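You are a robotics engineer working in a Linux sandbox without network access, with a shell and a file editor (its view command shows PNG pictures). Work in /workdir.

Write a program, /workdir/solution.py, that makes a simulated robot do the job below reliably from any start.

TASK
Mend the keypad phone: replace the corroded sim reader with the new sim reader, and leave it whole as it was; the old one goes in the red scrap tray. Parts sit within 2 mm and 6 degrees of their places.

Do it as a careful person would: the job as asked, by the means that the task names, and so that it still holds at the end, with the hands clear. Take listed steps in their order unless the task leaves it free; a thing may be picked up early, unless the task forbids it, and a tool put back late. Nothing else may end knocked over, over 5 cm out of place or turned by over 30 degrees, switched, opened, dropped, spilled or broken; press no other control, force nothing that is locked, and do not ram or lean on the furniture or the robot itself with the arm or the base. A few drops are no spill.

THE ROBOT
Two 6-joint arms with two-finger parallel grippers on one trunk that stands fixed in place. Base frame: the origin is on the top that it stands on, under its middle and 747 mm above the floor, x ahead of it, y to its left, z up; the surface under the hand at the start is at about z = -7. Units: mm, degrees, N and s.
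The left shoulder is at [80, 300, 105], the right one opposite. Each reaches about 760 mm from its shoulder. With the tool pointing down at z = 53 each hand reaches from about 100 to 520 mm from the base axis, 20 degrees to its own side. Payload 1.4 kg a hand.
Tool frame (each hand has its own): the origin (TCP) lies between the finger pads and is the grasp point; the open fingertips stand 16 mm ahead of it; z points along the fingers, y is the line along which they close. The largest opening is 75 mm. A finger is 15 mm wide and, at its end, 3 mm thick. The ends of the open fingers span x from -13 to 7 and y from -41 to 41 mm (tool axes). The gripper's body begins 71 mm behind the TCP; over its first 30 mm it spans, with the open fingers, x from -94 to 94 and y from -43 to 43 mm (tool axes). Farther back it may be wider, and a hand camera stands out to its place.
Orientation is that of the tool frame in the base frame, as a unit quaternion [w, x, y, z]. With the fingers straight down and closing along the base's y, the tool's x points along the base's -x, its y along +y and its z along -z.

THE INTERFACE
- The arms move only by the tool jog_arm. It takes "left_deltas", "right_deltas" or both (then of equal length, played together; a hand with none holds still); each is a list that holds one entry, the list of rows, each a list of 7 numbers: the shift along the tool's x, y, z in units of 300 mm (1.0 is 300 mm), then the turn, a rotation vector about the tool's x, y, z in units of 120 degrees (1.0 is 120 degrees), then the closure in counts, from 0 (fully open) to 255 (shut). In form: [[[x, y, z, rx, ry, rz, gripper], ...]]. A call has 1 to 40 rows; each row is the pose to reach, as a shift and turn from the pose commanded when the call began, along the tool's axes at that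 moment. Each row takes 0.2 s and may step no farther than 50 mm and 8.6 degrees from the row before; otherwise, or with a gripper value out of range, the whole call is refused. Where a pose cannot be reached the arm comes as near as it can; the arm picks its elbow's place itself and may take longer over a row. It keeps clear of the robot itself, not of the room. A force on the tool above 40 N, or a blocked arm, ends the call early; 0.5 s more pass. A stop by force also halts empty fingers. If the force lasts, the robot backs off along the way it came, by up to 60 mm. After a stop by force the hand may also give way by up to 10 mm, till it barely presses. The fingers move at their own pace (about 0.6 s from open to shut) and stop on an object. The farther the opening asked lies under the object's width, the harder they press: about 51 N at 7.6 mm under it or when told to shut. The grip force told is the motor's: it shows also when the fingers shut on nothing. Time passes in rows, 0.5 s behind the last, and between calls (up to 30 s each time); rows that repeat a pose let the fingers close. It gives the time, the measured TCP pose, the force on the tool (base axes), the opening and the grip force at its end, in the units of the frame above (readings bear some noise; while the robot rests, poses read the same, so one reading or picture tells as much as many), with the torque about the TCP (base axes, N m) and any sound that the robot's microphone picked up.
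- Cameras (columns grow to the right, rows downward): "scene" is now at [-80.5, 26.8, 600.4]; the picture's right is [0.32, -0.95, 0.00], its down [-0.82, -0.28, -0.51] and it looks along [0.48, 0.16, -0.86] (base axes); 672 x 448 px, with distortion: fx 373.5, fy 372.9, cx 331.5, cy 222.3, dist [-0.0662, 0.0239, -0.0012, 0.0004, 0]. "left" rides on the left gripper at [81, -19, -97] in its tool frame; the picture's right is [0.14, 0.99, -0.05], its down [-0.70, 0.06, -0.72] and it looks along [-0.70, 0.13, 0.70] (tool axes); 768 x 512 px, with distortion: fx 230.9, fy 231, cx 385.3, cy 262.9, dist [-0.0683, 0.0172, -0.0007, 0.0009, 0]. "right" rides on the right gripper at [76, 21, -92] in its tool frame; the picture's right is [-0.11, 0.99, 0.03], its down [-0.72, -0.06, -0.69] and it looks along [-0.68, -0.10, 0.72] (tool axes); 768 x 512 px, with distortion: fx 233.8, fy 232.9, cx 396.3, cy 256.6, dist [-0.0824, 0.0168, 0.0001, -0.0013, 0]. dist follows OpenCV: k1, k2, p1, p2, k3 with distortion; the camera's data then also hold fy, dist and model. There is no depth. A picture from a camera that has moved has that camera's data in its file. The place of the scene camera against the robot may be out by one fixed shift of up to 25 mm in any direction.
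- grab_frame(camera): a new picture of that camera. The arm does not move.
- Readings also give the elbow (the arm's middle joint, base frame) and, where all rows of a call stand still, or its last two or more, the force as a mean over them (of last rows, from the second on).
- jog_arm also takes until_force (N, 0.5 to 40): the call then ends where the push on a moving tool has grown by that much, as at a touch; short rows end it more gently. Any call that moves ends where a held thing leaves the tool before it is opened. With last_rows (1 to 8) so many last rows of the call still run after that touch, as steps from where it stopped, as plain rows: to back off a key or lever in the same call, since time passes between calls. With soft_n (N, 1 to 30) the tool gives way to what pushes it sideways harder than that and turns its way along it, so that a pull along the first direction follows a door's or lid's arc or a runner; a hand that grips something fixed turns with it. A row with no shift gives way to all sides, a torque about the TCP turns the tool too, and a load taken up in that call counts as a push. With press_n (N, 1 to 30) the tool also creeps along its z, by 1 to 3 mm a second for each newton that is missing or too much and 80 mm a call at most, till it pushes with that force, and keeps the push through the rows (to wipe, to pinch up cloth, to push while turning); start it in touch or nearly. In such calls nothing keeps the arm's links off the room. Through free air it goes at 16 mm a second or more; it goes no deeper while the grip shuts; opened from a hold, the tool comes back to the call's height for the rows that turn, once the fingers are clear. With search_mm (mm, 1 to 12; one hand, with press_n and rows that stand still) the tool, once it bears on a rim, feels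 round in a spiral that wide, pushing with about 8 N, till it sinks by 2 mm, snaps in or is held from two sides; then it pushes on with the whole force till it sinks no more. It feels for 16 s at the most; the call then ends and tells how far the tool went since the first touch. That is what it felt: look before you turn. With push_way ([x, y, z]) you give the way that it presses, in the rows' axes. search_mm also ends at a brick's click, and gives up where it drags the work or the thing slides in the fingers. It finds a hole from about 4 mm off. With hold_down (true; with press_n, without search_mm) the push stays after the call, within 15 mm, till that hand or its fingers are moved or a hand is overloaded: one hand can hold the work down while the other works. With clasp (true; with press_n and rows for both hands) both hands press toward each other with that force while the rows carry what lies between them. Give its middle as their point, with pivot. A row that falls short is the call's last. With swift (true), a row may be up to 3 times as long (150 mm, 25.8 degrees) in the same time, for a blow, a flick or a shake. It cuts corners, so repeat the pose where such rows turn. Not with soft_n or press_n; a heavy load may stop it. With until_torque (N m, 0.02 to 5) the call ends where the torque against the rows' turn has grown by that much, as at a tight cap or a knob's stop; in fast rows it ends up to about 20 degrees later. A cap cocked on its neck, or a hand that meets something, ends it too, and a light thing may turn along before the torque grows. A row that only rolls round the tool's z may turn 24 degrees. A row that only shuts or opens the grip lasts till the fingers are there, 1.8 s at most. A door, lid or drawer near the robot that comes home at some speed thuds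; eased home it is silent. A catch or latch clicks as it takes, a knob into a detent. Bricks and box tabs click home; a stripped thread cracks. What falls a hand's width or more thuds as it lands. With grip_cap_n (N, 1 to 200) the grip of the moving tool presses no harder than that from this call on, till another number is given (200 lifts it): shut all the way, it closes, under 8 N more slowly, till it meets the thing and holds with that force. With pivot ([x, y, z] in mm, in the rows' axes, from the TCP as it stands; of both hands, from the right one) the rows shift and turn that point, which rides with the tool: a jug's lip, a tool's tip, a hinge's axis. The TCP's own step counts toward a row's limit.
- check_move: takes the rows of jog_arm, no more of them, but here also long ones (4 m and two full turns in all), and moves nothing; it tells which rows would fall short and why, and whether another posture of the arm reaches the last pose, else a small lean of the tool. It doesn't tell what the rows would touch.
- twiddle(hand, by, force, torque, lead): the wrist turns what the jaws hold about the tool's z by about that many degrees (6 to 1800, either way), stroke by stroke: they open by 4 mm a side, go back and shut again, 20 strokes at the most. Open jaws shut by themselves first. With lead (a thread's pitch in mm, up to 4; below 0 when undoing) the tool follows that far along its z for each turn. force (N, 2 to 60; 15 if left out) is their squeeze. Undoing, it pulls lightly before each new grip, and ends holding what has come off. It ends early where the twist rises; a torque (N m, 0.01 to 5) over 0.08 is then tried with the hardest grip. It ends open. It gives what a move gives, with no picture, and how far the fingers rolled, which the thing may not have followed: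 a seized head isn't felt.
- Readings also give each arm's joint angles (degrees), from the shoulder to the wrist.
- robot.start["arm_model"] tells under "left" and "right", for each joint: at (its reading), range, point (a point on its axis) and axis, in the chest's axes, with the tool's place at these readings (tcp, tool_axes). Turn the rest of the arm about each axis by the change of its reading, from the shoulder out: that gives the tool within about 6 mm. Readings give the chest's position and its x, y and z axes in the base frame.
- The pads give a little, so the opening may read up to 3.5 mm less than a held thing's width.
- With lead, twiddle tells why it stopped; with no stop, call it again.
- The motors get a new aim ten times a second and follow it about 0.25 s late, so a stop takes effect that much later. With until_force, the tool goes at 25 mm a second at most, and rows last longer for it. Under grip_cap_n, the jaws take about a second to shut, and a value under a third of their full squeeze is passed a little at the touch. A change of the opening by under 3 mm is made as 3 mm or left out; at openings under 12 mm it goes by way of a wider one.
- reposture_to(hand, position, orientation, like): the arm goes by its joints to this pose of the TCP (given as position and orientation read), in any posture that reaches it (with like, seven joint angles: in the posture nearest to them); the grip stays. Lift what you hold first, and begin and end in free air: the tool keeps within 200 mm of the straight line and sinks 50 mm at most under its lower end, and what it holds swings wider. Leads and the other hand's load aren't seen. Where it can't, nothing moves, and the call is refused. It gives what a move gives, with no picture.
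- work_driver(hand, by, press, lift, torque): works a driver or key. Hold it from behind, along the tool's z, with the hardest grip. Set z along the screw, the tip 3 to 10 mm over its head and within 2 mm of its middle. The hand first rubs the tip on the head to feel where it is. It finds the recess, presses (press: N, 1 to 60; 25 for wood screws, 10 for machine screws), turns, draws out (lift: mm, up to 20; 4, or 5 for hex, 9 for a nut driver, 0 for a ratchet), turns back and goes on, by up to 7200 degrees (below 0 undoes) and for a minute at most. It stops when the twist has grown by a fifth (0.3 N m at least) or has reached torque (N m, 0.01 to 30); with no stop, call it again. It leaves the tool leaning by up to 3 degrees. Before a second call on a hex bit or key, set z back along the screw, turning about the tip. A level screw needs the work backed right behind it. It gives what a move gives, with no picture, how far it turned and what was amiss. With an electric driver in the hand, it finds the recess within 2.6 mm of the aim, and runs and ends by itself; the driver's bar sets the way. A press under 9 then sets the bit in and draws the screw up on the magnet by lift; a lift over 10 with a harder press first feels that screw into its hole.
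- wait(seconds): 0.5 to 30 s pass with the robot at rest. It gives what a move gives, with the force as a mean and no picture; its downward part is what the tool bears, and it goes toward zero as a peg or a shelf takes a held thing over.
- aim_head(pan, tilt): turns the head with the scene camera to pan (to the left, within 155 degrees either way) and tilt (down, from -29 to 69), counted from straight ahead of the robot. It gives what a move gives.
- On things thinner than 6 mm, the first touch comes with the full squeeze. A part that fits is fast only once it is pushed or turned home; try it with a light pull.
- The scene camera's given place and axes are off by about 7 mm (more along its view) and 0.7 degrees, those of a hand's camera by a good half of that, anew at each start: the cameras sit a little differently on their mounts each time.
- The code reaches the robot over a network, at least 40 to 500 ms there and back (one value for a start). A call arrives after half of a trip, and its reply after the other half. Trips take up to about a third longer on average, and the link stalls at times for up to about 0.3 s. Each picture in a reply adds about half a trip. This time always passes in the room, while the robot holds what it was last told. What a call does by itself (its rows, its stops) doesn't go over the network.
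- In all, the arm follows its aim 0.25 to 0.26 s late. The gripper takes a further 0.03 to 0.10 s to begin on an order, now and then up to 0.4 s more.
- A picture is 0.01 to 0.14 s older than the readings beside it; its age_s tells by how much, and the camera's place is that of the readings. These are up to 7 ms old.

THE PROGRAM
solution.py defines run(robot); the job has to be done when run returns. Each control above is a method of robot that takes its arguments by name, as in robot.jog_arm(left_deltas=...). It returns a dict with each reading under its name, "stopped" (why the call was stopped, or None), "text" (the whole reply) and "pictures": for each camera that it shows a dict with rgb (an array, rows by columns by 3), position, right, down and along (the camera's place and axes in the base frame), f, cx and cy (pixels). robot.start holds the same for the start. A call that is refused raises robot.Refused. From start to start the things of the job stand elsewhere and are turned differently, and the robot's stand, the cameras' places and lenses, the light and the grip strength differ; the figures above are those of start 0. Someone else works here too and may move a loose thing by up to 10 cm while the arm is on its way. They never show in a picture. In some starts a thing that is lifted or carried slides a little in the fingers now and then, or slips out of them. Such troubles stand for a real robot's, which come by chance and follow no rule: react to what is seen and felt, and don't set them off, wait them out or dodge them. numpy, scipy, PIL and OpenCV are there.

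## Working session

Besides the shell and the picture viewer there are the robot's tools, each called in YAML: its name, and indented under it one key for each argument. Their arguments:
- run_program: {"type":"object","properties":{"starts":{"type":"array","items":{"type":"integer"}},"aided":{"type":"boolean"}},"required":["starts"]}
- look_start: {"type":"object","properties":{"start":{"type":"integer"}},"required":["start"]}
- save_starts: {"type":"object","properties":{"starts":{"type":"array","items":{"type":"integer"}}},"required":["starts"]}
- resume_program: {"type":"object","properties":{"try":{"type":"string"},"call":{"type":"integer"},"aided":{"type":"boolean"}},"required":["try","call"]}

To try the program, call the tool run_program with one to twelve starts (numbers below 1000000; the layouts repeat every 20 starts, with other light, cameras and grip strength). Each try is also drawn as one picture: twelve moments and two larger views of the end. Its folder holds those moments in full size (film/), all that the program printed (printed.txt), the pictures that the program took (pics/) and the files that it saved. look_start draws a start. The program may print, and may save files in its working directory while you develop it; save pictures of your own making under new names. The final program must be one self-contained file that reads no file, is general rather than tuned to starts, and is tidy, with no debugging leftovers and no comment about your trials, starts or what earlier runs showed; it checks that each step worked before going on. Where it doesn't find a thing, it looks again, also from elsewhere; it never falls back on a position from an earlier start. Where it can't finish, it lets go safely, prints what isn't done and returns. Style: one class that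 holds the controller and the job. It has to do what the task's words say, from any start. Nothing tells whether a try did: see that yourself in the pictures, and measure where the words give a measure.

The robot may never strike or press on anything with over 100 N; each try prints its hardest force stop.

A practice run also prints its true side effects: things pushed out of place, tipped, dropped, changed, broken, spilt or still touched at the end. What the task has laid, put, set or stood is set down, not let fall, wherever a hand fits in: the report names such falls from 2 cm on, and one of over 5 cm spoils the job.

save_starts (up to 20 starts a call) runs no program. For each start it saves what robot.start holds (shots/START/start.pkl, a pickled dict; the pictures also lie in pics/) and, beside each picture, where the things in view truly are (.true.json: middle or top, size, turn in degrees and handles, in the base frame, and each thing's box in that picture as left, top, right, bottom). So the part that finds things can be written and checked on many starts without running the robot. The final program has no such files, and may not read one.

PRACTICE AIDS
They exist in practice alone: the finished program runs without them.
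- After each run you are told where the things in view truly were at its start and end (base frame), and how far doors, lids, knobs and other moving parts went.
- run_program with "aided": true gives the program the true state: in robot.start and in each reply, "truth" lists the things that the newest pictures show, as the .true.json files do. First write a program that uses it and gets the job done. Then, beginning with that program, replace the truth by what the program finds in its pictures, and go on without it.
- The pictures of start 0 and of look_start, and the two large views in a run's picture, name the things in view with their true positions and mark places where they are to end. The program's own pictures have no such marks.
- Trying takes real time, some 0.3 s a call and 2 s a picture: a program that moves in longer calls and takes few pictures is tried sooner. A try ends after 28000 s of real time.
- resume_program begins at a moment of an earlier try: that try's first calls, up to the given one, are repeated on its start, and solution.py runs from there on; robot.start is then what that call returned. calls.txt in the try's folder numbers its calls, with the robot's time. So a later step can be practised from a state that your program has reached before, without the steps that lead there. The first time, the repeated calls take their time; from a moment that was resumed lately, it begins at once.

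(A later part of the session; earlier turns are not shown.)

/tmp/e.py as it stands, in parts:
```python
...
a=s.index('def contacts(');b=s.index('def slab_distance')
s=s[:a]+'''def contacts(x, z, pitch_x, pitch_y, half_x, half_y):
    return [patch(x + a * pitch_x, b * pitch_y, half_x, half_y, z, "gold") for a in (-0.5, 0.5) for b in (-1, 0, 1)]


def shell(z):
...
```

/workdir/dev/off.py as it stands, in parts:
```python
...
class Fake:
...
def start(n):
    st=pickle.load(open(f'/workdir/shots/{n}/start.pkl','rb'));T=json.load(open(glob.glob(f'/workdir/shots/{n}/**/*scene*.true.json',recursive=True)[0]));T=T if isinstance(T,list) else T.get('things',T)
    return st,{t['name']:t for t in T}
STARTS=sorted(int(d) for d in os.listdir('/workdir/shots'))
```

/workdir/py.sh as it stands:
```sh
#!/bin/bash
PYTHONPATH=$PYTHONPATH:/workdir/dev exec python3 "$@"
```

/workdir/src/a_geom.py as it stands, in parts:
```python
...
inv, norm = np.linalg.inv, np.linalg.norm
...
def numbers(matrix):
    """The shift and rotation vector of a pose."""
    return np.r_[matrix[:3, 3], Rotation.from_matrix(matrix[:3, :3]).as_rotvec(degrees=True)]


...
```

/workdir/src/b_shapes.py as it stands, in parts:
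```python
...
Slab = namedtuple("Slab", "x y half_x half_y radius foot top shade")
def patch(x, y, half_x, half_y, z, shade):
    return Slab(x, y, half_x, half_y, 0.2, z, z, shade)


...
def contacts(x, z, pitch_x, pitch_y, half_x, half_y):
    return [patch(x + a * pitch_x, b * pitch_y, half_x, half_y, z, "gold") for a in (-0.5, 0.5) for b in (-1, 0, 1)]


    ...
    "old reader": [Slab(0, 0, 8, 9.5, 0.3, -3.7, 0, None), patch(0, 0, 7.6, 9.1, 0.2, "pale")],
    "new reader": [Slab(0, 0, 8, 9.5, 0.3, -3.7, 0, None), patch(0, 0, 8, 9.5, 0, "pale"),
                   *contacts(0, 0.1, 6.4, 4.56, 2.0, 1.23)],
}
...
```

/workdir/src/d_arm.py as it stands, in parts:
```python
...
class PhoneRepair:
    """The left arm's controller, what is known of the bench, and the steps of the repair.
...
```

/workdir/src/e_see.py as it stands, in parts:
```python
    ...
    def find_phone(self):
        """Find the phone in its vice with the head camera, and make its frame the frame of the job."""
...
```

```bash
cd /workdir && cat src/e_see.py
```

```text
    # ------------------------------------------------------------ seeing

    def slabs(self, name):
        return [Slab(*(np.array(slab[:7]) * self.scale), slab.shade) for slab in SHAPES[name]]

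    def body(self, name):
        return self.slabs(name)[0]

    def seat(self, name):
        return pose(PARTS[name].seat_x * self.scale, 0, PARTS[name].seat_z * self.scale)

    def overhang(self):
        """How far a held part reaches below the fingertips."""
        return max(-self.body(self.held).foot - self.in_hand[2, 3], 0) if self.held else 0

    def edges(self, view, name, place):
        """The edges of a thing at this place that neither it nor a known part hides."""
        eye, slabs, groups = apply(inv(place), view.camera[:3, 3]), self.slabs(name), []
        for slab in slabs:
            if slab.shade:
                points, normals = slab_outline(slab, eye)
                clear = np.ones(len(points), bool)
                for other in slabs:
                    if other is not slab and other.top > other.foot:
                        clear &= ~hidden_by(other, points, eye, 1.0)
                groups.append(subset(Edges(points, normals, np.cross(normals, (0, 0, 1)),
                                           np.full(len(points), SHADES.index(slab.shade))), clear))
        edges = Edges(*map(np.concatenate, zip(*groups)))
        clear = in_sight(view, edge_pixels(view, edges, place)[0])
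        for other, where in self.places.items():
            if other != name:
                points, eye = apply(inv(where) @ place, edges.points), apply(inv(where), view.camera[:3, 3])
                clear &= ~hidden_by(self.body(other), points, eye, 1.5)
        return subset(edges, clear)

    def track(self, view, name, place, freedom, reach=5):
        """Find a thing near where it is expected. Gives its place and the share of its edges found."""
        turns = span(1.5 * freedom[5], 2) if freedom[5] > 1 else (0,)
        shifts = level_shifts(reach, max(reach / 12, 0.7))
        rough = search_edges(view, self.edges(view, name, place), place, shifts, turns)[0]
        return max((fit_edges(view, self.edges(view, name, start), start, freedom, prior=place)
                    for start in (rough, place)), key=lambda fit: fit[1])

    def scene_view(self):
        view = make_view(self.robot.grab_frame(camera="scene")["pictures"]["scene"])
        view.camera = self.scene_base @ view.camera
        return view

    def snap(self):
        """A picture of the hand's camera, placed by the joint readings."""
        view = make_view(self.robot.grab_frame(camera="left")["pictures"]["left"])
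        view.camera = self.hand @ self.mount
        view.blocked = finger_mask(view, self.hand, self.opening, 3)
        return view

    def look(self):
        """Take a picture; learn from it how a held part sits and, near the phone, where the hand is."""
        view = self.snap()
        if self.held:
            self.see_held(view)
        if norm(self.hand[:2, 3]) < 70:
            place, share = self.track(view, "phone", np.eye(4), (3, 3, 3, 0.5, 0.5, 0.5))
            before = self.trim  #DEV
            if share > 0.5:
                self.trim = gap(self.base @ self.forward(self.joints + self.offsets)[0], inv(place) @ self.hand)
                view.camera = self.hand @ self.mount
            self.note("phone", share, self.trim - before)  #DEV
        if self.held:
            self.places[self.held] = self.hand @ self.in_hand
        return view

    def see_held(self, view):
        """Learn how the held part sits, which may have slid since it was gripped."""
        self.check_grip()
        place, share = self.track(view, self.held, self.hand @ self.grip, (3, 0.4, 0.5, 0.4, 1.5, 0.5), 7)
        if share > 0.45:
            self.in_hand = inv(self.hand) @ place
        self.places[self.held] = self.hand @ self.in_hand
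        self.note("held", share, numbers(self.in_hand), "free", numbers(inv(self.hand) @ self.track(view, self.held, place, (5, 5, 5, 1, 6, 2), 1)[0]))  #DEV

    def find_phone(self):
        """Find the phone in its vice with the head camera, and make its frame the frame of the job."""
        for pan in (0, 25, -25):
            self.robot.aim_head(pan=pan, tilt=62)
            view = self.scene_view()
            room, found = table_room(view), []
            points, normals = slab_outline(self.body("phone"), np.zeros(3))
            for score, place in scan_level(view, self.slabs("closed phone"), (300, 0, -5), 450, 3, range(-90, 90, 5)):
                place, share = fit_edges(view, self.edges(view, "closed phone", place), place, (9, 9, 0.1, 0.1, 0.1, 5))
                bare = np.mean(room(apply(place, points + 25 * normals)) > 0)
                teal = teal_share(view, self.body("cover"), place @ self.seat("cover"))
                self.note("phone?", score, share, bare, teal, numbers(place))  #DEV
                if score > 0.3 and bare > 0.3 and teal > 0.7:
                    found.append((score + bare, place))
            if found:
                self.base = self.scene_base = inv(max(found, key=lambda entry: entry[0])[1])
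                return
        raise RuntimeError("the phone was not found")

    def see_fingers(self, view):
        """Find the fingertips in a picture. Gives how the camera sits on the hand, or None."""
        view = SimpleNamespace(**{**vars(view), "blocked": np.zeros_like(view.blocked)})
        sight = unit(self.mount[:3, 3])
        axes = np.array([(0, 1, 0), np.cross(sight, (0, 1, 0)), sight])
        shifts = np.array(list(product(span(12, 0.8), span(12, 0.8), span(15, 3)))) @ axes
        hand = search_edges(view, finger_edges(view, self.hand, self.opening), self.hand, shifts)[0]
        hand, share = fit_edges(view, finger_edges(view, hand, self.opening), hand, (9, 9, 9, 0.2, 0.1, 0.2))
        self.note("fingers", share, numbers(inv(hand) @ view.camera))  #DEV
        return inv(hand) @ view.camera if share > 0.85 else None

    def calibrate(self):
        """View the phone from several sides to learn the camera's mount, the joints' offsets and the
        phone's true place and size."""
        sightings, mounts = [], []
        for stand in (pose(-10, 0, 105, ry=-14), pose(-35, 40, 75, rz=-25), pose(-35, -35, 72, rz=25),
                      pose(-25, 0, 70, rx=-15), pose(-25, 0, 70, rx=10), pose(-5, 0, 58)):
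            if not self.travel([stand, pose(-10, 0, -12) @ stand, pose(20, 0, 0) @ stand]):
                continue
            view = self.snap()
            mount = self.see_fingers(view)
            if mount is not None:
                mounts.append(mount)
                self.mount = mounts[0] @ pose(*np.median([numbers(inv(mounts[0]) @ m) for m in mounts], axis=0))
                view.camera = self.hand @ self.mount
                view.blocked = finger_mask(view, self.hand, self.opening, 3)
            fits = []
            for height in (0,) if sightings else (-12, 0, 12):
                place = scan_level(view, self.slabs("closed phone"), (0, 0, height), 150, 3, span(12, 3), 1)[0][1]
                for reaches in ((12, 8, 5), (4, 2.5, 1.5)):
                    place, share = fit_edges(view, self.edges(view, "closed phone", place), place,
                                             (20, 20, 20, 4, 4, 5), reaches)
                fits.append((share, place))
            share, place = max(fits, key=lambda entry: entry[0])
            self.note("cal", share, numbers(place))  #DEV
            if share > 0.65:
                sightings.append((self.joints, inv(view.camera) @ place))
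                self.base = inv(place) @ self.base
        if len(sightings) < 2 or not mounts:
            raise RuntimeError("the hand's camera could not make out the phone and the fingers")

        def misses(x):
            rows = []
            for joints, seen in sightings:
                hand = inv(self.mount @ frame(seen[:3, :3], seen[:3, 3] * (1 + x[12] / 100)))
                rows.append(gap(pose(*x[:6]) @ self.scene_base @ self.forward(joints + x[6:12])[0], hand))
            return np.r_[np.ravel(np.array(rows) / np.repeat([0.5, 0.25], 3)),
                         x / np.r_[20, 20, 20, 0.4, 0.4, 3, np.full(6, 1.5), 4]]

        best = least_squares(misses, np.zeros(13)).x
        self.note("kin", best, np.std(misses(best)[:-13]))  #DEV
        self.base, self.offsets, self.scale = pose(*best[:6]) @ self.scene_base, best[6:12], 1 + best[12] / 100

    def recognise(self, view, name, spot):
        """Search a picture for a part that lies anywhere near a spot. Gives its place, or None."""
        body, found = self.body(name), []
        cell, turn = np.clip(body.half_y / 11, 0.8, 2.2), 5 if PARTS[name].snaps else 10
        turns = range(-90, 270 if PARTS[name].snaps else 90, turn)
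        for level in (0, 16, 32):
            for _, place in scan_level(view, self.slabs(name), (*spot[:2], level - body.foot), 150, cell, turns, 2):
                for reaches in ((5, 3), (3, 2, 1.5)):
                    place, share = fit_edges(view, self.edges(view, name, place), place, (9, 9, 9, 3, 3, 9), reaches)
                found.append((self.likeness(view, name, place, share), place))
        likeness, place = max(found, key=lambda entry: entry[0])
        self.note("recognise", name, np.array(sorted(f[0] for f in found)[::-1]), numbers(place))  #DEV
        return place if likeness > PARTS[name].likeness else None

    def likeness(self, view, name, place, share):
        """How well a picture bears out a part at a place where this share of its edges was found."""
        edges, (least, most) = self.edges(view, name, place), PARTS[name].teal
        whole = sum(len(slab_outline(slab, np.zeros(3))[0]) for slab in self.slabs(name) if slab.shade)
        if (len(edges.points) < 0.55 * whole or not -8 < place[2, 3] + self.body(name).foot < 50
                or not least <= teal_share(view, self.body(name), place) <= most):
            return 0.0
        return min(share, 1.3 * search_edges(view, edges, place, np.zeros((1, 3)))[1])

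    def spots(self, name):
        """Places worth a look for a lost part: where it was, what the head camera suggests, all the rest."""
        if name in self.last_seen:
            yield self.last_seen[name]
        slabs = [slab for slab in self.slabs(name) if slab.half_y > 5]
        turns = range(0, 360 if PARTS[name].snaps else 180, 10)
        others = [np.eye(4), *self.places.values()]
        for _, hint in scan_level(self.scene_view(), slabs, (-50, 80, 12), 360, max(slabs[0].half_y / 9, 1.5), turns, 6):
            if min(norm((hint - other)[:2, 3]) for other in others) > 75:
                yield hint[:3, 3]
        grid = apply(self.base, [(x, y, 0) for x in (200, 290) for y in range(-140, 520, 160)])
        yield from sorted(grid, key=lambda spot: norm(spot - self.hand[:3, 3]))

    def off_seat(self, name):
        """How far a part lies from its seat: the distance, and the turn as the shift of its ends."""
        miss = gap(self.seat(name), self.places[name] if PARTS[name].snaps else facing_away(self.places[name]))
        return norm(miss[:3]) + np.radians(norm(miss[3:])) * self.body(name).half_x / 2

    def see(self, name):
        """Take a picture and confirm that a part is where it was, or nearly."""
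        view, known = self.look(), self.places[name]
        freedom = (2, 2, 0.3, 0.5, 0.5, 3) if self.off_seat(name) < 1.5 else (5, 5, 3, 1.5, 1.5, 5)
        place, share = self.track(view, name, known, freedom)
        likeness = self.likeness(view, name, place, share)
        self.note("see", name, share, likeness, teal_share(view, self.body(name), place), numbers(place), gap(known, place))  #DEV
        if likeness > PARTS[name].likeness:
            self.places[name] = place
        return likeness > PARTS[name].likeness

    def view_from_above(self, spot):
        """Bring the hand's camera over a spot, staying on the robot's side of it."""
        stands = (pose(*spot[:2], 62, rz=turn) @ pose(-back) for back in (15, 60) for turn in (0, -35, 35))
        return self.travel(stand for stand in stands if stand[0, 3] < 40 or abs(stand[1, 3]) > 150)

    def forget(self, name):
        if name in self.places:
            self.last_seen[name] = self.places.pop(name)[:3, 3]

    def find(self, name):
        """Look for a part in one place after another."""
        self.forget(name)
        self.rise(CARRY_HEIGHT)
        self.set_opening(FULL_OPENING)
        for spot in self.spots(name):
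            if self.view_from_above(spot):
                place = self.recognise(self.look(), name, spot)
                if place is not None:
                    self.places[name] = place
                    return
        raise RuntimeError(f"the {name} was not found")
```

```bash
cd /workdir && cat src/f_job.py; cat build.sh; cat dev/trial.py
```

```text
    # ------------------------------------------------------------ handling

    def servo(self, goal, tolerance):
        """Creep and look by turns until the hand is at the pose that goal() gives."""
        for _ in range(4):
            self.settle(goal(), tolerance)
            self.look()
            if norm(self.weights(tolerance) @ gap(self.hand, goal())) < 1.7:
                break
        self.note("servo", gap(goal(), self.hand))  #DEV

    def grip_pose(self, name, height):
        """The hand's pose across a part, with the fingertips this far over its top."""
        place = self.places[name]
        if tilt(place) < 5:
            place = pose(*place[:3, 3], rz=heading(place))
        facing = unit((place[:3, 3] - self.shoulder)[:2]) + unit(self.base[:2, 0])
        return place @ pose(z=height, rz=0 if place[:2, 0] @ facing > 0 else 180)

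    def over(self, goal, height):
        """The pose from which the hand comes to a goal when it sinks by this height."""
        return moved(goal, height * self.arc())

    def approach(self, name):
        """Bring the hand over a part and see it there; search for it if it isn't."""
        for _ in range(3):
            if name in self.places:
                self.set_opening(2 * self.body(name).half_y + 16)
                if not self.travel([self.grip_pose(name, 14)]):
                    raise RuntimeError(f"the {name} is out of reach")
                if self.see(name):
                    return
            self.find(name)
        raise RuntimeError(f"the {name} can't be made out")

    def rest_on(self, name, along=0.0):
        """Rest the nearly shut fingertips on a part, this far from its middle."""
        self.set_opening(4)
        start = self.over(self.grip_pose(name, 0) @ pose(along), 6)
        self.glide(start)
        self.settle(start, (0.9, 0.9, 2, 1.2, 1.2, 3))
        if not self.sink(5, 12):
            raise RuntimeError(f"the {name} is not where it seemed")

    def feel_top(self, name):
        """Find the true height of a part by touch, and move its place along the camera's line of sight."""
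        sight = (self.hand @ self.mount - self.places[name])[:3, 3]
        self.rest_on(name)
        trim = self.trim
        self.trim = trim + (0, 0, TOUCH_GIVE, 0, 0, 0)
        self.look()
        excess = apply(inv(self.places[name]), self.hand[:3, 3])[2]
        self.note("top", name, excess, numbers(inv(self.places[name]) @ self.hand))  #DEV
        self.places[name] = pose(*sight * excess / sight[2]) @ self.places[name]
        self.trim = trim
        self.lift(6)

    def check_grip(self):
        if self.held and self.opening < 2 * self.body(self.held).half_y - 4:
            raise RuntimeError(f"the {self.held} slipped out of the fingers")

    def straddle(self, name, depth):
        """Lower the open fingers beside a part, by sight."""
        self.set_opening(2 * self.body(name).half_y + 11)
        self.servo(lambda: self.grip_pose(name, -depth), ROUGH if depth > 5 else AT_DEPTH)

    def straddle_in_rails(self, name):
        """Lower the barely open fingers beside a reader until they rest on the rails of its seat."""
        self.set_opening(2 * self.body(name).half_y + 1.9)
        self.servo(lambda: self.over(self.grip_pose(name, 0), 4), CENTRED)
        self.sink(5, 9)
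        self.look()
        self.note("rails", numbers(inv(self.places[name]) @ self.hand))  #DEV

    def pick(self, name):
        """Take a part, from its seat or from where it lies."""
        self.approach(name)
        if self.off_seat(name) > 1.5:
            self.feel_top(name)
        elif name == "old reader":  #DEV
            keep = self.places[name]; self.feel_top(name); self.places[name] = keep  #DEV
        seated = self.off_seat(name) < 2.5
        width, depth = 2 * self.body(name).half_y, PARTS[name].grip_depth
        for _ in range(3):
            if seated and not PARTS[name].snaps:
                self.straddle_in_rails(name)
            else:
                self.straddle(name, depth)
            self.set_opening(0)
            self.note("grip", name, width, depth)  #DEV
            if abs(self.opening + 0.5 - width) < 0.6 + width / 25:
                break
            depth += 1 if self.opening < width else -1
            self.set_opening(width + 11)
            self.rise(self.places[name][2, 3] + 6)
        else:
            raise RuntimeError(f"the fingers got no hold of the {name}")
        if name == "cover" and self.tray is None:
            self.set_scale(self.opening / COVER_GRIP_WIDTH)
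        self.take_hold(name)
        if seated:
            self.pull()
        self.rise(CARRY_HEIGHT + self.overhang())
        self.look()

    def set_scale(self, scale):
        self.note("scale", self.scale * 100, scale * 100)  #DEV
        self.places = {name: frame(place[:3, :3], place[:3, 3] * scale / self.scale) for name, place in self.places.items()}
        self.scale = scale

    def take_hold(self, name):
        """Note how a part sits between the fingers, which have squared it up."""
        view = self.look()
        held = inv(self.hand) @ self.grip_pose(name, 0)
        x, _, z, _, pitch, _ = numbers(held)
        turned = PARTS[name].snaps and (inv(self.hand) @ self.places[name])[0, 0] < 0
        self.held = name
        self.grip = self.in_hand = pose(x, 0, z, ry=pitch) @ pose(rz=180 * turned)
        self.note("hold", numbers(held))  #DEV
        self.see_held(view)

    def pull(self):
        """Pull harder and harder until the held part leaves its seat."""
        rest, height = self.readings, self.hand[2, 3]
        for force in range(3, 38, 3):
            self.drive([rest + self.load(force)] * 2)
            self.check_grip()
            if self.hand[2, 3] > height + 3 + force / 8:
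                self.note("pulled", force)  #DEV
                return
        self.drive([self.readings] * 2)
        raise RuntimeError(f"the {self.held} does not come out")

    def press(self, most):
        """Push down harder and harder, up to this force or until a part snaps in, and ease off."""
        rest = self.readings
        for force in range(7, most + 1, 5):
            done = self.drive([rest + self.load(-force)] * 3)
            self.note("press", force)  #DEV
            if self.latched or not done:
                break
        self.drive([self.aim + (self.readings - self.aim) * share for share in (0.4, 0.7, 0.9, 0.9)])

    def release(self):
        """Open the fingers round the held part and lift them clear."""
        name, self.held = self.held, None
        self.places[name] = self.hand @ self.in_hand
        self.set_opening(2 * self.body(name).half_y + 14)
        self.rise(self.places[name][2, 3] + 13)

    # ------------------------------------------------------------ steps

    def park(self, name):
        """Lay the held part on a bare piece of the table."""
        body, room = self.body(name), table_room(self.scene_view())
        outline = [(x, y, 0) for x in np.linspace(-body.half_x, body.half_x, 7) for y in (-body.half_y, 0, body.half_y)]
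        fingers = [(x, y * (body.half_y + 12), 0) for x in (0, 25) for y in (-1, 1)]
        spots = level_shifts(300, 10)
        margin = room(spots[:, None] + np.array(outline + fingers)).min(1)
        reach = norm((spots - self.shoulder)[:, :2], axis=1)
        worth = (np.minimum(margin, 25) + np.minimum(room(spots + (100, 0, 0)), 6) - norm(spots, axis=1) / 25
                 - np.maximum(np.abs(reach - 290) - 60, 0) / 8 - np.maximum(spots[:, 0], 0) / 10)
        best = [spots[k] for k in np.argsort(-worth)[:150] if margin[k] > 5]
        if not self.travel(pose(*spot[:2], 8 - body.foot) @ inv(facing_away(self.in_hand)) for spot in best):
            raise RuntimeError(f"there is no room to lay the {name} down")
        self.look()
        if not self.sink(6, 20):
            raise RuntimeError("the table is not where it seemed")
        self.note("parked", numbers(self.hand @ self.in_hand))  #DEV
        self.release()
        if not self.see(name):
            self.find(name)

    def spot_tray(self):
        """Find the scrap tray with the head camera."""
        for pan in (0, -35, 35):
            self.robot.aim_head(pan=pan, tilt=62)
            tray = find_tray(self.scene_view())
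            if tray is not None:
                return tray
        raise RuntimeError("the scrap tray was not found")

    def reach_tray(self):
        """Bring the hand over the tray, leaning outward as far as the reach demands."""
        outward = unit((self.tray[:3, 3] - self.shoulder) * (1, 1, 0))
        spot, axis = self.tray[:3, 3] - 8 * outward + (0, 0, CARRY_HEIGHT), np.cross(outward, (0, 0, 1))
        stands = (pose(*spot, *(lean * axis)) @ pose(rz=heading(self.base) + turn)
                  for lean in range(0, 70, 6) for turn in ((0, 30) if lean < 15 else (30, 50)))
        if not self.travel(stand for stand in stands if self.joints_for(raised(stand, -30)) is not None):
            raise RuntimeError("the scrap tray is out of reach")

    def scrap(self, name):
        """Lay the held part in the red tray."""
        self.tray = self.spot_tray()
        for _ in range(3):
            self.reach_tray()
            seen = find_tray(self.look())
            self.note("tray", numbers(self.tray), None if seen is None else numbers(seen))  #DEV
            self.tray = self.spot_tray() if seen is None else seen
            if norm((self.tray - self.hand)[:2, 3]) < 22:
                break
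        else:
            raise RuntimeError("the scrap tray is not where it seemed")
        self.glide(raised(self.hand, -28))
        if not self.sink(8, 25):
            raise RuntimeError("the scrap tray's floor was not felt")
        self.note("scrapped")  #DEV
        self.release()
        self.rise(CARRY_HEIGHT)
        self.recognise(self.look(), name, self.places[name][:3, 3])  #DEV

    def lower_into_seat(self, name):
        """Line the held part up over its seat and let it sink in; try again if it lands on the rim."""
        seat, part = self.seat(name), PARTS[name]
        angle = min(30 / self.body(name).half_x, 1.2)

        def entry(height):
            return self.over(raised(seat, height) @ inv(self.in_hand), 3)

        if not self.travel([raised(entry(part.pocket), 4)]):
            raise RuntimeError("the phone is out of reach")
        self.look()
        for left in (2, 1, 0):
            if part.pocket > 3:
                self.servo(lambda: entry(part.pocket), ROUGH)
                self.glide(entry(3))
            self.servo(lambda: entry(min(part.pocket, 3)), (0.3, 0.3, 1.2, 1.5 * angle, 1.3 * angle, angle))
            self.note("entry", name, gap(seat, self.places[name]))  #DEV
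            self.sink(4, 10)
            self.look()
            self.note("sunk", name, gap(seat, self.places[name]))  #DEV
            if gap(seat, self.places[name])[2] < part.rest or not left:
                return
            self.lift(5)

    def fit(self, name):
        """Set the held part into its seat, press it home and check that it sits there."""
        part, self.latched = PARTS[name], False
        self.lower_into_seat(name)
        self.press(32 if part.snaps else 7)
        self.look()
        self.note("pressed", name, self.latched, gap(self.seat(name), self.places[name]))  #DEV
        self.release()
        self.approach(name)
        if self.off_seat(name) < 5 and not self.latched:
            for along in (0, -0.6, 0.6) if part.snaps else (0,):
                self.rest_on(name, along * self.body(name).half_x)
                self.press(32)
                self.rise(self.places[name][2, 3] + 10)
                if self.latched:
                    break
            self.approach(name)
            self.feel_top(name)
        self.note("fitted", name, self.latched, self.off_seat(name), gap(self.seat(name), self.places[name]))  #DEV
        if not self.latched and (part.snaps or self.off_seat(name) > 1.3):
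            raise RuntimeError(f"the {name} does not sit in its seat")

    def prepare(self):
        """Move the right arm out of the way, draw the left one in, and get to know the phone."""
        self.jog("right", self.read_hand("right"), [pose(260, -420, 110)], 0)
        self.glide(pose(self.shoulder[0] + 215, self.hand[1, 3], 100))
        self.feel_slack()
        self.find_phone()
        self.calibrate()
        self.places = {name: self.seat(name) for name in ("cover", "battery", "old reader")}

    def shift(self, name, put):
        """Take a part and put it somewhere, starting afresh when something goes wrong."""
        for left in range(4, -1, -1):
            try:
                if self.held is None:
                    self.pick(name)
                put(name)
                return
            except (RuntimeError, self.robot.Refused) as trouble:
                self.note("TROUBLE", name, trouble)  #DEV
                self.recover()
                if not left:
                    raise
                print(f"Trying the {name} again: {trouble}.")

    def recover(self):
        """Let the fingers come to rest; if they turn out to be empty, the part is lost near them."""
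        self.drive([self.readings] * 4)
        if self.held and self.opening < 2 * self.body(self.held).half_y - 4:
            self.places[self.held] = self.hand
            self.forget(self.held)
            self.held = None

    def withdraw(self):
        """Lay down whatever is still held, and take the hand well clear."""
        try:
            if self.held:
                self.park(self.held)
        except (RuntimeError, self.robot.Refused):
            if self.held:
                self.sink(2, 70)
                self.release()
        self.rise(110)

    def run(self):
        steps = [("cover", self.park, "take the cover off"), ("battery", self.park, "take the battery out"),
                 ("old reader", self.scrap, "scrap the old reader"), ("new reader", self.fit, "fit the new reader"),
                 ("battery", self.fit, "put the battery back"), ("cover", self.fit, "put the cover back")]
        try:
            self.prepare()
            while steps:
                self.shift(*steps[0][:2])
                steps.pop(0)
            print("The phone is mended.")
        except (RuntimeError, self.robot.Refused) as trouble:
            print(f"Stopped: {trouble}. Not done: {', '.join(words for _, _, words in steps)}.")
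        self.withdraw()


def run(robot):
    PhoneRepair(robot).run()
#!/bin/bash
cd /workdir
if [ "$1" = final ]; then cat src/*.py | grep -v '#DEV' > solution.py; else cat src/*.py dev/trial.py "$@" > solution.py; fi
python3 -m py_compile solution.py; rm -rf __pycache__; wc -l solution.py


import pickle, time, traceback
np.set_printoptions(precision=2, suppress=True, linewidth=250)
NOTES = []


def fmt(a):
    if isinstance(a, np.ndarray): return '[' + ' '.join('%.2f' % x for x in a.ravel()) + ']'
    return '%.2f' % a if isinstance(a, float) else str(a)


class Tap:
    def __init__(s, robot):
        s.r = robot; s.start = robot.start; s.Refused = robot.Refused; s.log = [('start', robot.start)]; s.truth = {}; s.job = None
    def __getattr__(s, name):
        def call(**kw):
            rep = getattr(s.r, name)(**kw); r = dict(rep); r['call'] = name
            r['state'] = pickle.dumps({k: v for k, v in vars(s.job).items() if k not in ('robot', 'reply')})
            r['pictures'] = {c: {**p, 'rgb': cv2.imencode('.png', np.asarray(p['rgb']))[1]} for c, p in (rep.get('pictures') or {}).items()}
            tag = '/'.join(f.name for f in traceback.extract_stack() if hasattr(PhoneRepair, f.name) and f.name not in ('run', 'jog', 'drive', 'snap'))
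            s.log.append((tag, r))
            x = [l for l in rep['text'].split('\n') if not l.startswith(('left_', 'right_', 'left joints', 'right joints', 'chest', 'head', 'time', 'taken', 'every row', 'stops so far'))]
            if x or rep['stopped']: NOTES.append(f"{len(s.log) - 1} ! {tag} {rep['stopped']} {x}")
            return rep
        return call


def note(s, *a):
    NOTES.append(' '.join(map(fmt, (len(s.robot.log) - 1, *a, '| hand', numbers(s.hand), 'F', s.reply['left_ft_force'], 'w', s.opening, 't', s.reply['time_s']))))


PhoneRepair.note = note


def run(robot):
    t = Tap(robot); s = t.job = PhoneRepair(t)
    try:
        s.run()
    except Exception:
        print(traceback.format_exc()[-700:])
    finally:
        pickle.dump(t.log, open('log.pkl', 'wb')); open('notes.txt', 'w').write('\n'.join(NOTES) + '\n')
```

```bash
cd /workdir && cat dev/t1.py; echo ------; cat dev/t5.py; echo -----; cat dev/off.py; echo ----; cat dev/shape.py; cat dev/pics.py; cat n.sh
```

```text
from shape import *
obs=[]
for run,sc in (('010_start0',.979),('010_start9',.96)):
    for j in shots(run):
        if 'new reader' in j.places and j.held is None and j.tag.endswith('see/look') and norm(gap(j.hand,j.places['new reader'])[:3])<30 and 'battery' in j.places and norm(j.places['battery'][:2,3])>50:
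            v=j.snap();p,sh=j.track(v,'new reader',j.places['new reader'],(5,5,5,5,5,5),9);print(run,j.i,j.tag,sh,numbers(p));obs.append((j,v,'new reader',p))
def model(x):
    return {'new reader':[Slab(0,0,7.7,9.2,.3,-3.9,0,None),patch(0,0,x.hx,9.1,0,'pale')]+[patch(x.cx+a*x.a,x.cy+b*x.b,x.px,x.py,.1,'gold') for a in (-1,1) for b in (-1,0,1)]}
x0=dict(hx=7.6,a=2.9,b=4.6,px=1.5,py=1.,cx=0,cy=0)
for o in obs:
    x,P=refine(model,x0,[o]);print(numbers(P[0]))
x,P=refine(model,x0,obs)
mont([ortho(o[1],p,0,-14,14,-14,14,14,step=5) for o,p in zip(obs,P)],4,'/workdir/v/a.png')
------
from off import *
for run in runs(10):
    J=shots(run);prev=None;sc={'0':.977,'3':.978,'6':.962,'9':.962}[run[-1]]
    for j in J:
        if not j.tag.startswith(('pick','park','fit','scrap')) or (run[-1]=='6' and j.i>220):continue
        j.scale=sc
        if 'cover' in j.places:j.places['cover']=raised(j.places['cover'],.7)
        if j.held:
            if prev!=j.held:
                x,_,z,_,p,_=numbers(j.in_hand);grip=pose(x,0,z+.7*(j.held=='cover')+1.9*(j.held=='new reader'),ry=p);print();print(run,j.i,j.held,numbers(grip));R=[]
            j.grip=j.in_hand=grip;N=[];j.note=lambda *a:N.append(a);j.look()
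            R.append(np.r_[N[0][1],N[0][2],N[0][4]])
        elif prev:
            R=np.array(R);print(len(R),R.mean(0));print(' ',R.std(0))
        prev=j.held
-----
"""offline access to logged runs"""
import sys,glob,pickle,os
os.environ.setdefault('OMP_NUM_THREADS','1')
sys.path.insert(0,'/workdir/dev')
for _f in sorted(glob.glob('/workdir/src/*.py')): pass
exec(''.join(open(f).read() for f in sorted(glob.glob('/workdir/src/*.py'))))
from mont import mont
np.set_printoptions(precision=2,suppress=True,linewidth=200)
PhoneRepair.note=lambda s,*a:print(*[round(x,2) if isinstance(x,float) else x for x in a]) if getattr(s,'loud',0) else None
class Fake:
    def __init__(s,start):s.start=start;s.pic=start
    def grab_frame(s,camera):
        p=s.pic['pictures'][camera]
        return {'pictures':{camera:{**p,'rgb':cv2.imdecode(p['rgb'],1) if p['rgb'].ndim<3 else p['rgb']}}}
    def aim_head(s,**k):pass
def shots(run,tags=None,cam='left'):
    log=pickle.load(open(f'/workdir/runs/{run}/log.pkl','rb'));out=[];truth={}
    for i,(tag,r) in enumerate(log):
        if 'left_position' in r:last=r
        for t in r.get('truth') or []:truth[t['name']]=t
        if r.get('call')=='grab_frame' and cam in r['pictures'] and (tags is None or (i in tags if isinstance(tags,(list,range)) else tags in tag)):
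            j=PhoneRepair(Fake(log[0][1]));j.robot.pic=r;vars(j).update(pickle.loads(r['state']));j.reply=last;j.tag=tag;j.i=i;j.truth=dict(truth);j.run_name=run
            out.append(j)
    return out
def runs(n):return sorted((os.path.basename(d) for d in glob.glob(f'/workdir/runs/{n:03d}_*')),key=lambda r:int(r.split('start')[1]))
def ortho(v,P,z,x0,x1,y0,y1,res,gain=1,step=10):
    xs=np.arange(x0,x1,1/res);ys=np.arange(y1,y0,-1/res);G=np.stack([*np.meshgrid(xs,ys),np.full((len(ys),len(xs)),z)],-1)
    im=np.ascontiguousarray(np.clip(255*(np.maximum(sample(v.rgb,project(v,apply(inv(v.camera)@P,G))),0)/255)**(1/gain),0,255).astype(np.uint8)[...,::-1])
    if step:
      for x in np.arange(np.ceil(x0/step)*step,x1,step):
        cv2.putText(im,'%d'%x,(int((x-x0)*res)-8,10),0,.35,(0,255,255))
        for y in np.arange(np.ceil(y0/step)*step,y1,step):
            cv2.circle(im,(int(round((x-x0)*res)),int(round((y1-y)*res))),1,(255,0,255),-1);cv2.putText(im,'%d'%y,(0,int((y1-y)*res)+3),0,.35,(0,255,255))
    return im
def draw(v,pts=(),crop=None,k=2,gain=1):
    im=np.ascontiguousarray((255*(v.rgb/255)**(1/gain)).astype(np.uint8)[...,::-1])
    x0,y0,x1,y1=[int(c) for c in crop] if crop is not None else (0,0,*v.size)
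    im=cv2.warpAffine(im,np.array([[k,0,k*(.5-x0)-.5],[0,k,k*(.5-y0)-.5]]),(int((x1-x0)*k),int((y1-y0)*k)),flags=cv2.INTER_CUBIC)
    for U,c in zip(pts,[(0,255,255),(255,0,255),(0,0,255),(255,255,0),(0,255,0)]*3):
        for u in U:
            if abs(u).max()<3000:cv2.circle(im,tuple(int(round(x)) for x in((u-(x0,y0)+.5)*k-.5)*8),8,c,-1,cv2.LINE_AA,3)
    return im
def around(v,p,a,b=None):
    c=project(v,apply(inv(v.camera),p));b=b or a;return(c[0]-a,c[1]-b,c[0]+a,c[1]+b)
def S(k):return np.diag([k,k,k,1.])
import json,time
def start(n):
    st=pickle.load(open(f'/workdir/shots/{n}/start.pkl','rb'));T=json.load(open(glob.glob(f'/workdir/shots/{n}/**/*scene*.true.json',recursive=True)[0]));T=T if isinstance(T,list) else T.get('things',T)
    return st,{t['name']:t for t in T}
STARTS=sorted(int(d) for d in os.listdir('/workdir/shots'))
----
"""multi-view refinement of slab parameters. model(x)->{name:[Slab]} ; obs=[(job,view,name,place)]"""
from off import *
import off
def rim_of(slab,eye):
    pts,nor=slab_outline(slab,eye);core=np.array([slab.half_x,slab.half_y])-slab.radius
    pl=(pts[:,:2]-(slab.x,slab.y)-slab.radius*nor[:,:2])/np.where(core>1e-6,core,1)
    return pl,nor,pts[:,2]<slab.top-1e-9
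def pts_of(slab,rim):
    pl,nor,foot=rim;core=np.array([slab.half_x,slab.half_y])-slab.radius
    return np.c_[(slab.x,slab.y)+pl*core+slab.radius*nor[:,:2],np.where(foot,slab.foot,slab.top)]
def refine(model,x0,obs,rounds=(3,2,1.5),sd=2.):
    keys=list(x0);x=np.array([x0[k] for k in keys],float);xi=x.copy();M=lambda x:model(SimpleNamespace(**dict(zip(keys,x))))
    poses=[inv(v.camera)@P for j,v,n,P in obs];poses=[frame(m[:3,:3],m[:3,3]/o[0].scale) for m,o in zip(poses,obs)]
    for reach in rounds:
        data=[]
        for (j,v,name,P),m in zip(obs,poses):
            sl=M(x)[name];eye=inv(m)[:3,3];D=[]
            for k,s in enumerate(sl):
                if not s.shade:continue
                rim=rim_of(s,eye);p=pts_of(s,rim);ok=np.ones(len(p),bool)
                for o in sl:
                    if o is not s and o.top>o.foot:ok&=~hidden_by(o,p+(0,0,.05),eye,1.)
                e=Edges(p,rim[1],np.cross(rim[1],(0,0,1)),np.full(len(p),SHADES.index(s.shade)))
                ok&=in_sight(v,edge_pixels(v,e,v.camera@m)[0])
                if ok.sum()<2:continue
                f,n,w=measure_edges(v,subset(e,ok),v.camera@m,reach);D.append((k,[r[ok] for r in rim],f,n,w))
            data.append(D)
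        def res(i,sl,m):
            return np.concatenate([((project(obs[i][1],apply(m,pts_of(sl[k],rim)))-f)*n).sum(1) for k,rim,f,n,w in data[i]])
        for it in range(4):
            H=np.eye(len(x))/sd**2;g=(x-xi)/sd**2;back=[];Ms=[M(x+d) for d in np.eye(len(x))*.01];M0=M(x);stat={}
            for i,m in enumerate(poses):
                name=obs[i][2];r=res(i,M0[name],m);w0=np.concatenate([d[4] for d in data[i]]);w=w0/(1+(r/(.3*reach))**2)**2*4
                A=np.array([res(i,mm[name],m)-r for mm in Ms]).T/.01;B=np.array([res(i,M0[name],m@pose(*d))-r for d in np.eye(6)*.01]).T/.01
                BB=inv((B.T*w)@B+1e-3*np.eye(6));AB=(A.T*w)@B;H+=(A.T*w)@A-AB@BB@AB.T;g+=(A.T*w)@r-AB@BB@((B.T*w)@r);back.append((BB,AB,(B.T*w)@r))
                a=0
                for d in data[i]:
                    n=len(d[4]);stat.setdefault((name,d[0]),[]).append(np.c_[r[a:a+n],w0[a:a+n]]);a+=n
            dx=-np.linalg.solve(H,g);x=x+dx
            poses=[m@pose(*(-BB@(b+AB.T@dx))) for m,(BB,AB,b) in zip(poses,back)]
    print(' '.join(f'{k}={a:.2f}±{s:.2f}' for k,a,s in zip(keys,x,np.sqrt(np.diag(inv(H))))))
    out=[]
    for k,v in sorted(stat.items()):
        v=np.concatenate(v);ok=(v[:,1]>.2)&(abs(v[:,0])<.8);out.append(f'{k[0]}{k[1]}:{ok.mean():.2f}/{v[ok,0].std():.2f}')
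    print(' '.join(out))
    return dict(zip(keys,x)),[v.camera@m for (j,v,n,P),m in zip(obs,poses)]
"""pics.py run i,j,k [half-size mm] : crops round the fingertips with the expected edges"""
from off import *
ims=[];lab=[];a=sys.argv[1:];size=float(a.pop()) if len(a)%2 else 45
for run,idx in zip(a[::2],a[1::2]):
    idx=range(*map(int,idx.split('-'))) if '-' in idx else [int(x) for x in idx.split(',')]
    for j in shots(run,idx):
        v=j.snap();pts=[]
        if os.environ.get('E'):
            if j.held:j.places[j.held]=j.hand@j.in_hand
            pts=[edge_pixels(v,j.edges(v,n,p),p)[0] for n,p in [('phone',np.eye(4)),*j.places.items()]]
        h=v.focal[0]*size/135
        ims.append(draw(v,pts,crop=around(v,j.hand[:3,3]-(0,0,5),h),k=190/h,gain=1.3) if size else draw(v,pts,k=.62,gain=1.2));lab.append(f'{run[9:]}:{j.i} {j.tag}')
mont(ims,min(len(ims),5 if size else 4),'/workdir/v/a.png',labels=lab)
#!/bin/bash
# n.sh run from to [pattern] ; H=1 keeps the hand pose
awk -v a=$2 -v b=$3 '$1>=a && $1<=b' /workdir/runs/$1/notes.txt | grep -vE "None ..stops so far" | grep -E "${4:-.}" | if [ -n "$H" ]; then sed 's/ t [0-9.]*$//'; else sed -E 's/ \| hand .* w ([0-9.]+) t .*/ w\1/'; fi | cut -c1-230
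```

```bash
cd /workdir && python3 - <<'E'
import re
p='src/b_shapes.py';s=open(p).read()
s=s.replace('''    "new reader": [Slab(0, 0, 8, 9.5, 0.3, -3.7, 0, None), patch(0, 0, 8, 9.5, 0, "pale"),
                   *contacts(0, 0.1, 6.4, 4.56, 2.0, 1.23)],''','''    "new reader": [Slab(0, 0, 8, 9.5, 0.3, -3.7, 0, None), patch(0, 0, 7.6, 9.05, 0, "pale"),
                   *contacts(0, 0.1, 6.1, 4.35, 1.9, 1.18)],''')
open(p,'w').write(s)
E
./py.sh dev/t5.py 2>&1 | grep -A2 'reader'
cat > dev/t6.py <<'E'
from off import *
for n in STARTS:
    st,T=start(n)
    j=PhoneRepair(Fake(st));N=[];j.note=lambda *a:N.append(a)
    t=time.time()
    try:
        j.find_phone();p=inv(j.base);c=T['teal back cover']
        print(n,numbers(p),c.get('top',c.get('middle')),[np.round(a[1:5],2) for a in N],round(time.time()-t,1))
    except RuntimeError as e:print(n,e,[np.round(a[1:5],2) for a in N])
E
./py.sh dev/t6.py
```

```text
010_start0 197 old reader [-0.58  0.    2.54  0.   -1.15  0.  ]
3 [ 0.81 -0.71 -0.    2.53  0.04 -1.1  -0.09 -0.67 -0.    2.47  0.06 -0.92 -0.36]
  [0.03 0.05 0.   0.   0.04 0.05 0.09 0.08 0.   0.09 0.14 0.34 0.48]
--
010_start0 239 new reader [-0.04  0.    0.64  0.   -1.43  0.  ]
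9 [ 0.99 -1.61  0.21  0.79  0.2  -0.66 -0.31 -2.28  0.03  1.7   0.55  0.24 -0.51]
  [0.01 0.08 0.05 0.03 0.1  0.31 0.13 0.06 0.04 0.11 0.37 0.45 0.13]
--
010_start3 176 old reader [ 0.76  0.    0.75  0.   -1.08  0.  ]
3 [ 0.84  0.31 -0.    0.88  0.01 -2.71 -0.02 -0.72  0.    2.05  0.04 -5.56  0.09]
  [0.03 0.37 0.   0.11 0.03 1.36 0.09 0.8  0.   0.76 0.03 2.28 0.1 ]
--
010_start6 131 old reader [ 0.2   0.    0.78  0.   -0.04  0.  ]
1 [ 0.82 -0.75 -0.    1.06 -0.1  -3.9   0.21 -1.1  -0.    1.5  -0.23 -5.22  0.21]
  [0. 0. 0. 0. 0. 0. 0. 0. 0. 0. 0. 0. 0.]
--
010_start6 165 old reader [ 0.2   0.    1.21  0.   -4.15  0.  ]
1 [ 0.89 -0.3  -0.    1.27 -0.24 -5.48  0.49 -0.45 -0.    1.45 -0.38 -6.02  0.83]
  [0. 0. 0. 0. 0. 0. 0. 0. 0. 0. 0. 0. 0.]
--
010_start6 198 old reader [ 0.64  0.    1.53  0.   -4.48  0.  ]
3 [ 0.89  0.87 -0.    1.59 -0.14 -4.9   0.28  0.81 -0.    1.66 -0.28 -5.12  0.6 ]
  [0.08 0.02 0.   0.02 0.07 0.19 0.15 0.04 0.   0.06 0.09 0.29 0.27]
--
010_start9 219 old reader [-0.79  0.    1.65  0.   -0.43  0.  ]
3 [ 0.85 -1.14  0.    1.85  0.06 -2.52 -0.14 -1.75 -0.    2.66  0.12 -4.29 -0.81]
  [0.03 0.31 0.   0.09 0.02 0.99 0.04 0.5  0.   0.37 0.12 1.5  0.47]
--
010_start9 259 new reader [0.41 0.   1.89 0.   1.05 0.  ]
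9 [ 0.97  0.3  -0.11  1.88  0.17 -0.22 -0.19  0.54 -0.02  1.54  0.65 -1.   -0.3 ]
  [0.02 0.16 0.09 0.04 0.18 0.6  0.23 0.16 0.09 0.14 0.72 1.   0.22]
0 [299.83  96.66  -5.03   0.03   0.18   6.65] None [array([0.62, 0.89, 1.  , 1.  ]), array([0.42, 0.67, 0.6 , 1.  ]), array([0.39, 0.44, 0.87, 0.65])] 1.3
1 [292.29  69.19  -5.02  -0.07   0.07 -11.09] None [array([0.64, 0.77, 1.  , 1.  ]), array([0.36, 0.48, 0.87, 0.7 ]), array([0.34, 0.62, 0.13, 0.92])] 1.3
2 [319.07  13.98  -4.98   0.07  -0.14  -0.08] None [array([0.53, 0.88, 1.  , 1.  ]), array([0.36, 0.42, 0.83, 0.65]), array([0.36, 0.47, 0.87, 0.65])] 1.3
3 [231.39   6.06  -5.04   0.04   0.17  -7.02] None [array([0.62, 0.9 , 1.  , 1.  ]), array([0.48, 0.76, 0.  , 0.99]), array([0.36, 0.46, 0.87, 0.71])] 1.3
4 [283.34   2.24  -4.99  -0.06  -0.06 -29.86] None [array([0.51, 0.82, 1.  , 1.  ]), array([0.32, 0.48, 0.15, 0.83]), array([0.31, 0.37, 0.86, 0.7 ])] 1.3
5 [315.82 -15.05  -5.02   0.08   0.09  11.79] None [array([0.57, 0.71, 0.98, 1.  ]), array([0.37, 0.49, 0.87, 0.71]), array([0.33, 0.4 , 0.67, 0.58])] 1.4
6 [223.6  227.34  -5.02   0.01   0.05   2.16] None [array([0.6 , 0.73, 1.  , 1.  ]), array([0.36, 0.4 , 0.69, 0.7 ]), array([0.3 , 0.46, 0.17, 0.69])] 1.4
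7 [329.09  20.94  -4.98  -0.    -0.1   -0.32] None [array([0.52, 0.88, 0.98, 0.99]), array([0.42, 0.52, 0.  , 0.84]), array([0.39, 0.51, 0.87, 0.88])] 1.3
8 [300.28 -11.86  -4.98   0.1   -0.16   8.53] None [array([0.46, 0.74, 0.62, 0.99]), array([0.37, 0.59, 0.07, 0.94]), array([0.31, 0.44, 0.57, 0.65])] 1.3
9 [319.19 -41.99  -5.01   0.02   0.15  12.47] None [array([0.59, 0.8 , 1.  , 1.  ]), array([0.49, 0.64, 0.  , 0.98]), array([0.37, 0.48, 0.87, 0.7 ])] 1.3
10 [301.8   -9.62  -4.99   0.06  -0.11  13.1 ] None [array([0.51, 0.64, 0.01, 0.92]), array([0.45, 0.75, 0.85, 1.  ]), array([0.33, 0.22, 0.65, 0.  ])] 1.3
12 [319.6   10.03  -4.98   0.05  -0.15  14.45] None [array([0.53, 0.78, 1.  , 1.  ]), array([0.46, 0.65, 0.04, 0.92]), array([0.36, 0.46, 0.87, 0.7 ])] 1.4
13 [180.99 203.55  -4.98   0.04  -0.02  14.04] None [array([0.43, 0.66, 0.87, 1.  ]), array([0.38, 0.46, 0.02, 0.89]), array([0.29, 0.21, 0.39, 0.  ])] 1.4
14 [323.24 -12.89  -5.01  -0.     0.12  -8.21] None [array([0.66, 0.81, 0.88, 1.  ]), array([0.42, 0.43, 0.87, 0.69]), array([0.34, 0.57, 0.15, 0.82])] 1.3
15 [303.25 -24.17  -4.98   0.06  -0.14  13.78] None [array([0.48, 0.76, 1.  , 1.  ]), array([0.45, 0.65, 0.  , 0.98]), array([0.36, 0.42, 0.87, 0.65])] 1.4
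16 [322.22 185.45  -5.01  -0.01   0.05  -0.17] None [array([0.69, 0.67, 1.  , 1.  ]), array([0.42, 0.74, 0.  , 0.99]), array([0.39, 0.42, 0.87, 0.67])] 1.4
17 [221.69  91.13  -5.01  -0.08   0.04  -7.1 ] None [array([0.61, 0.72, 1.  , 1.  ]), array([0.39, 0.58, 0.08, 1.  ]), array([0.37, 0.45, 0.87, 0.71])] 1.4
18 [277.82  27.27  -5.02  -0.     0.13 -11.12] None [array([0.63, 0.79, 1.  , 0.99]), array([0.47, 0.65, 0.01, 0.99]), array([0.39, 0.44, 0.87, 0.68])] 1.3
19 [263.71  76.88  -5.01  -0.01   0.06   4.27] None [array([0.64, 0.82, 1.  , 1.  ]), array([0.4 , 0.43, 0.87, 0.68]), array([0.39, 0.76, 0.  , 1.  ])] 1.3
```

```bash
cd /workdir && ./build.sh
```

```text
1310 solution.py
```

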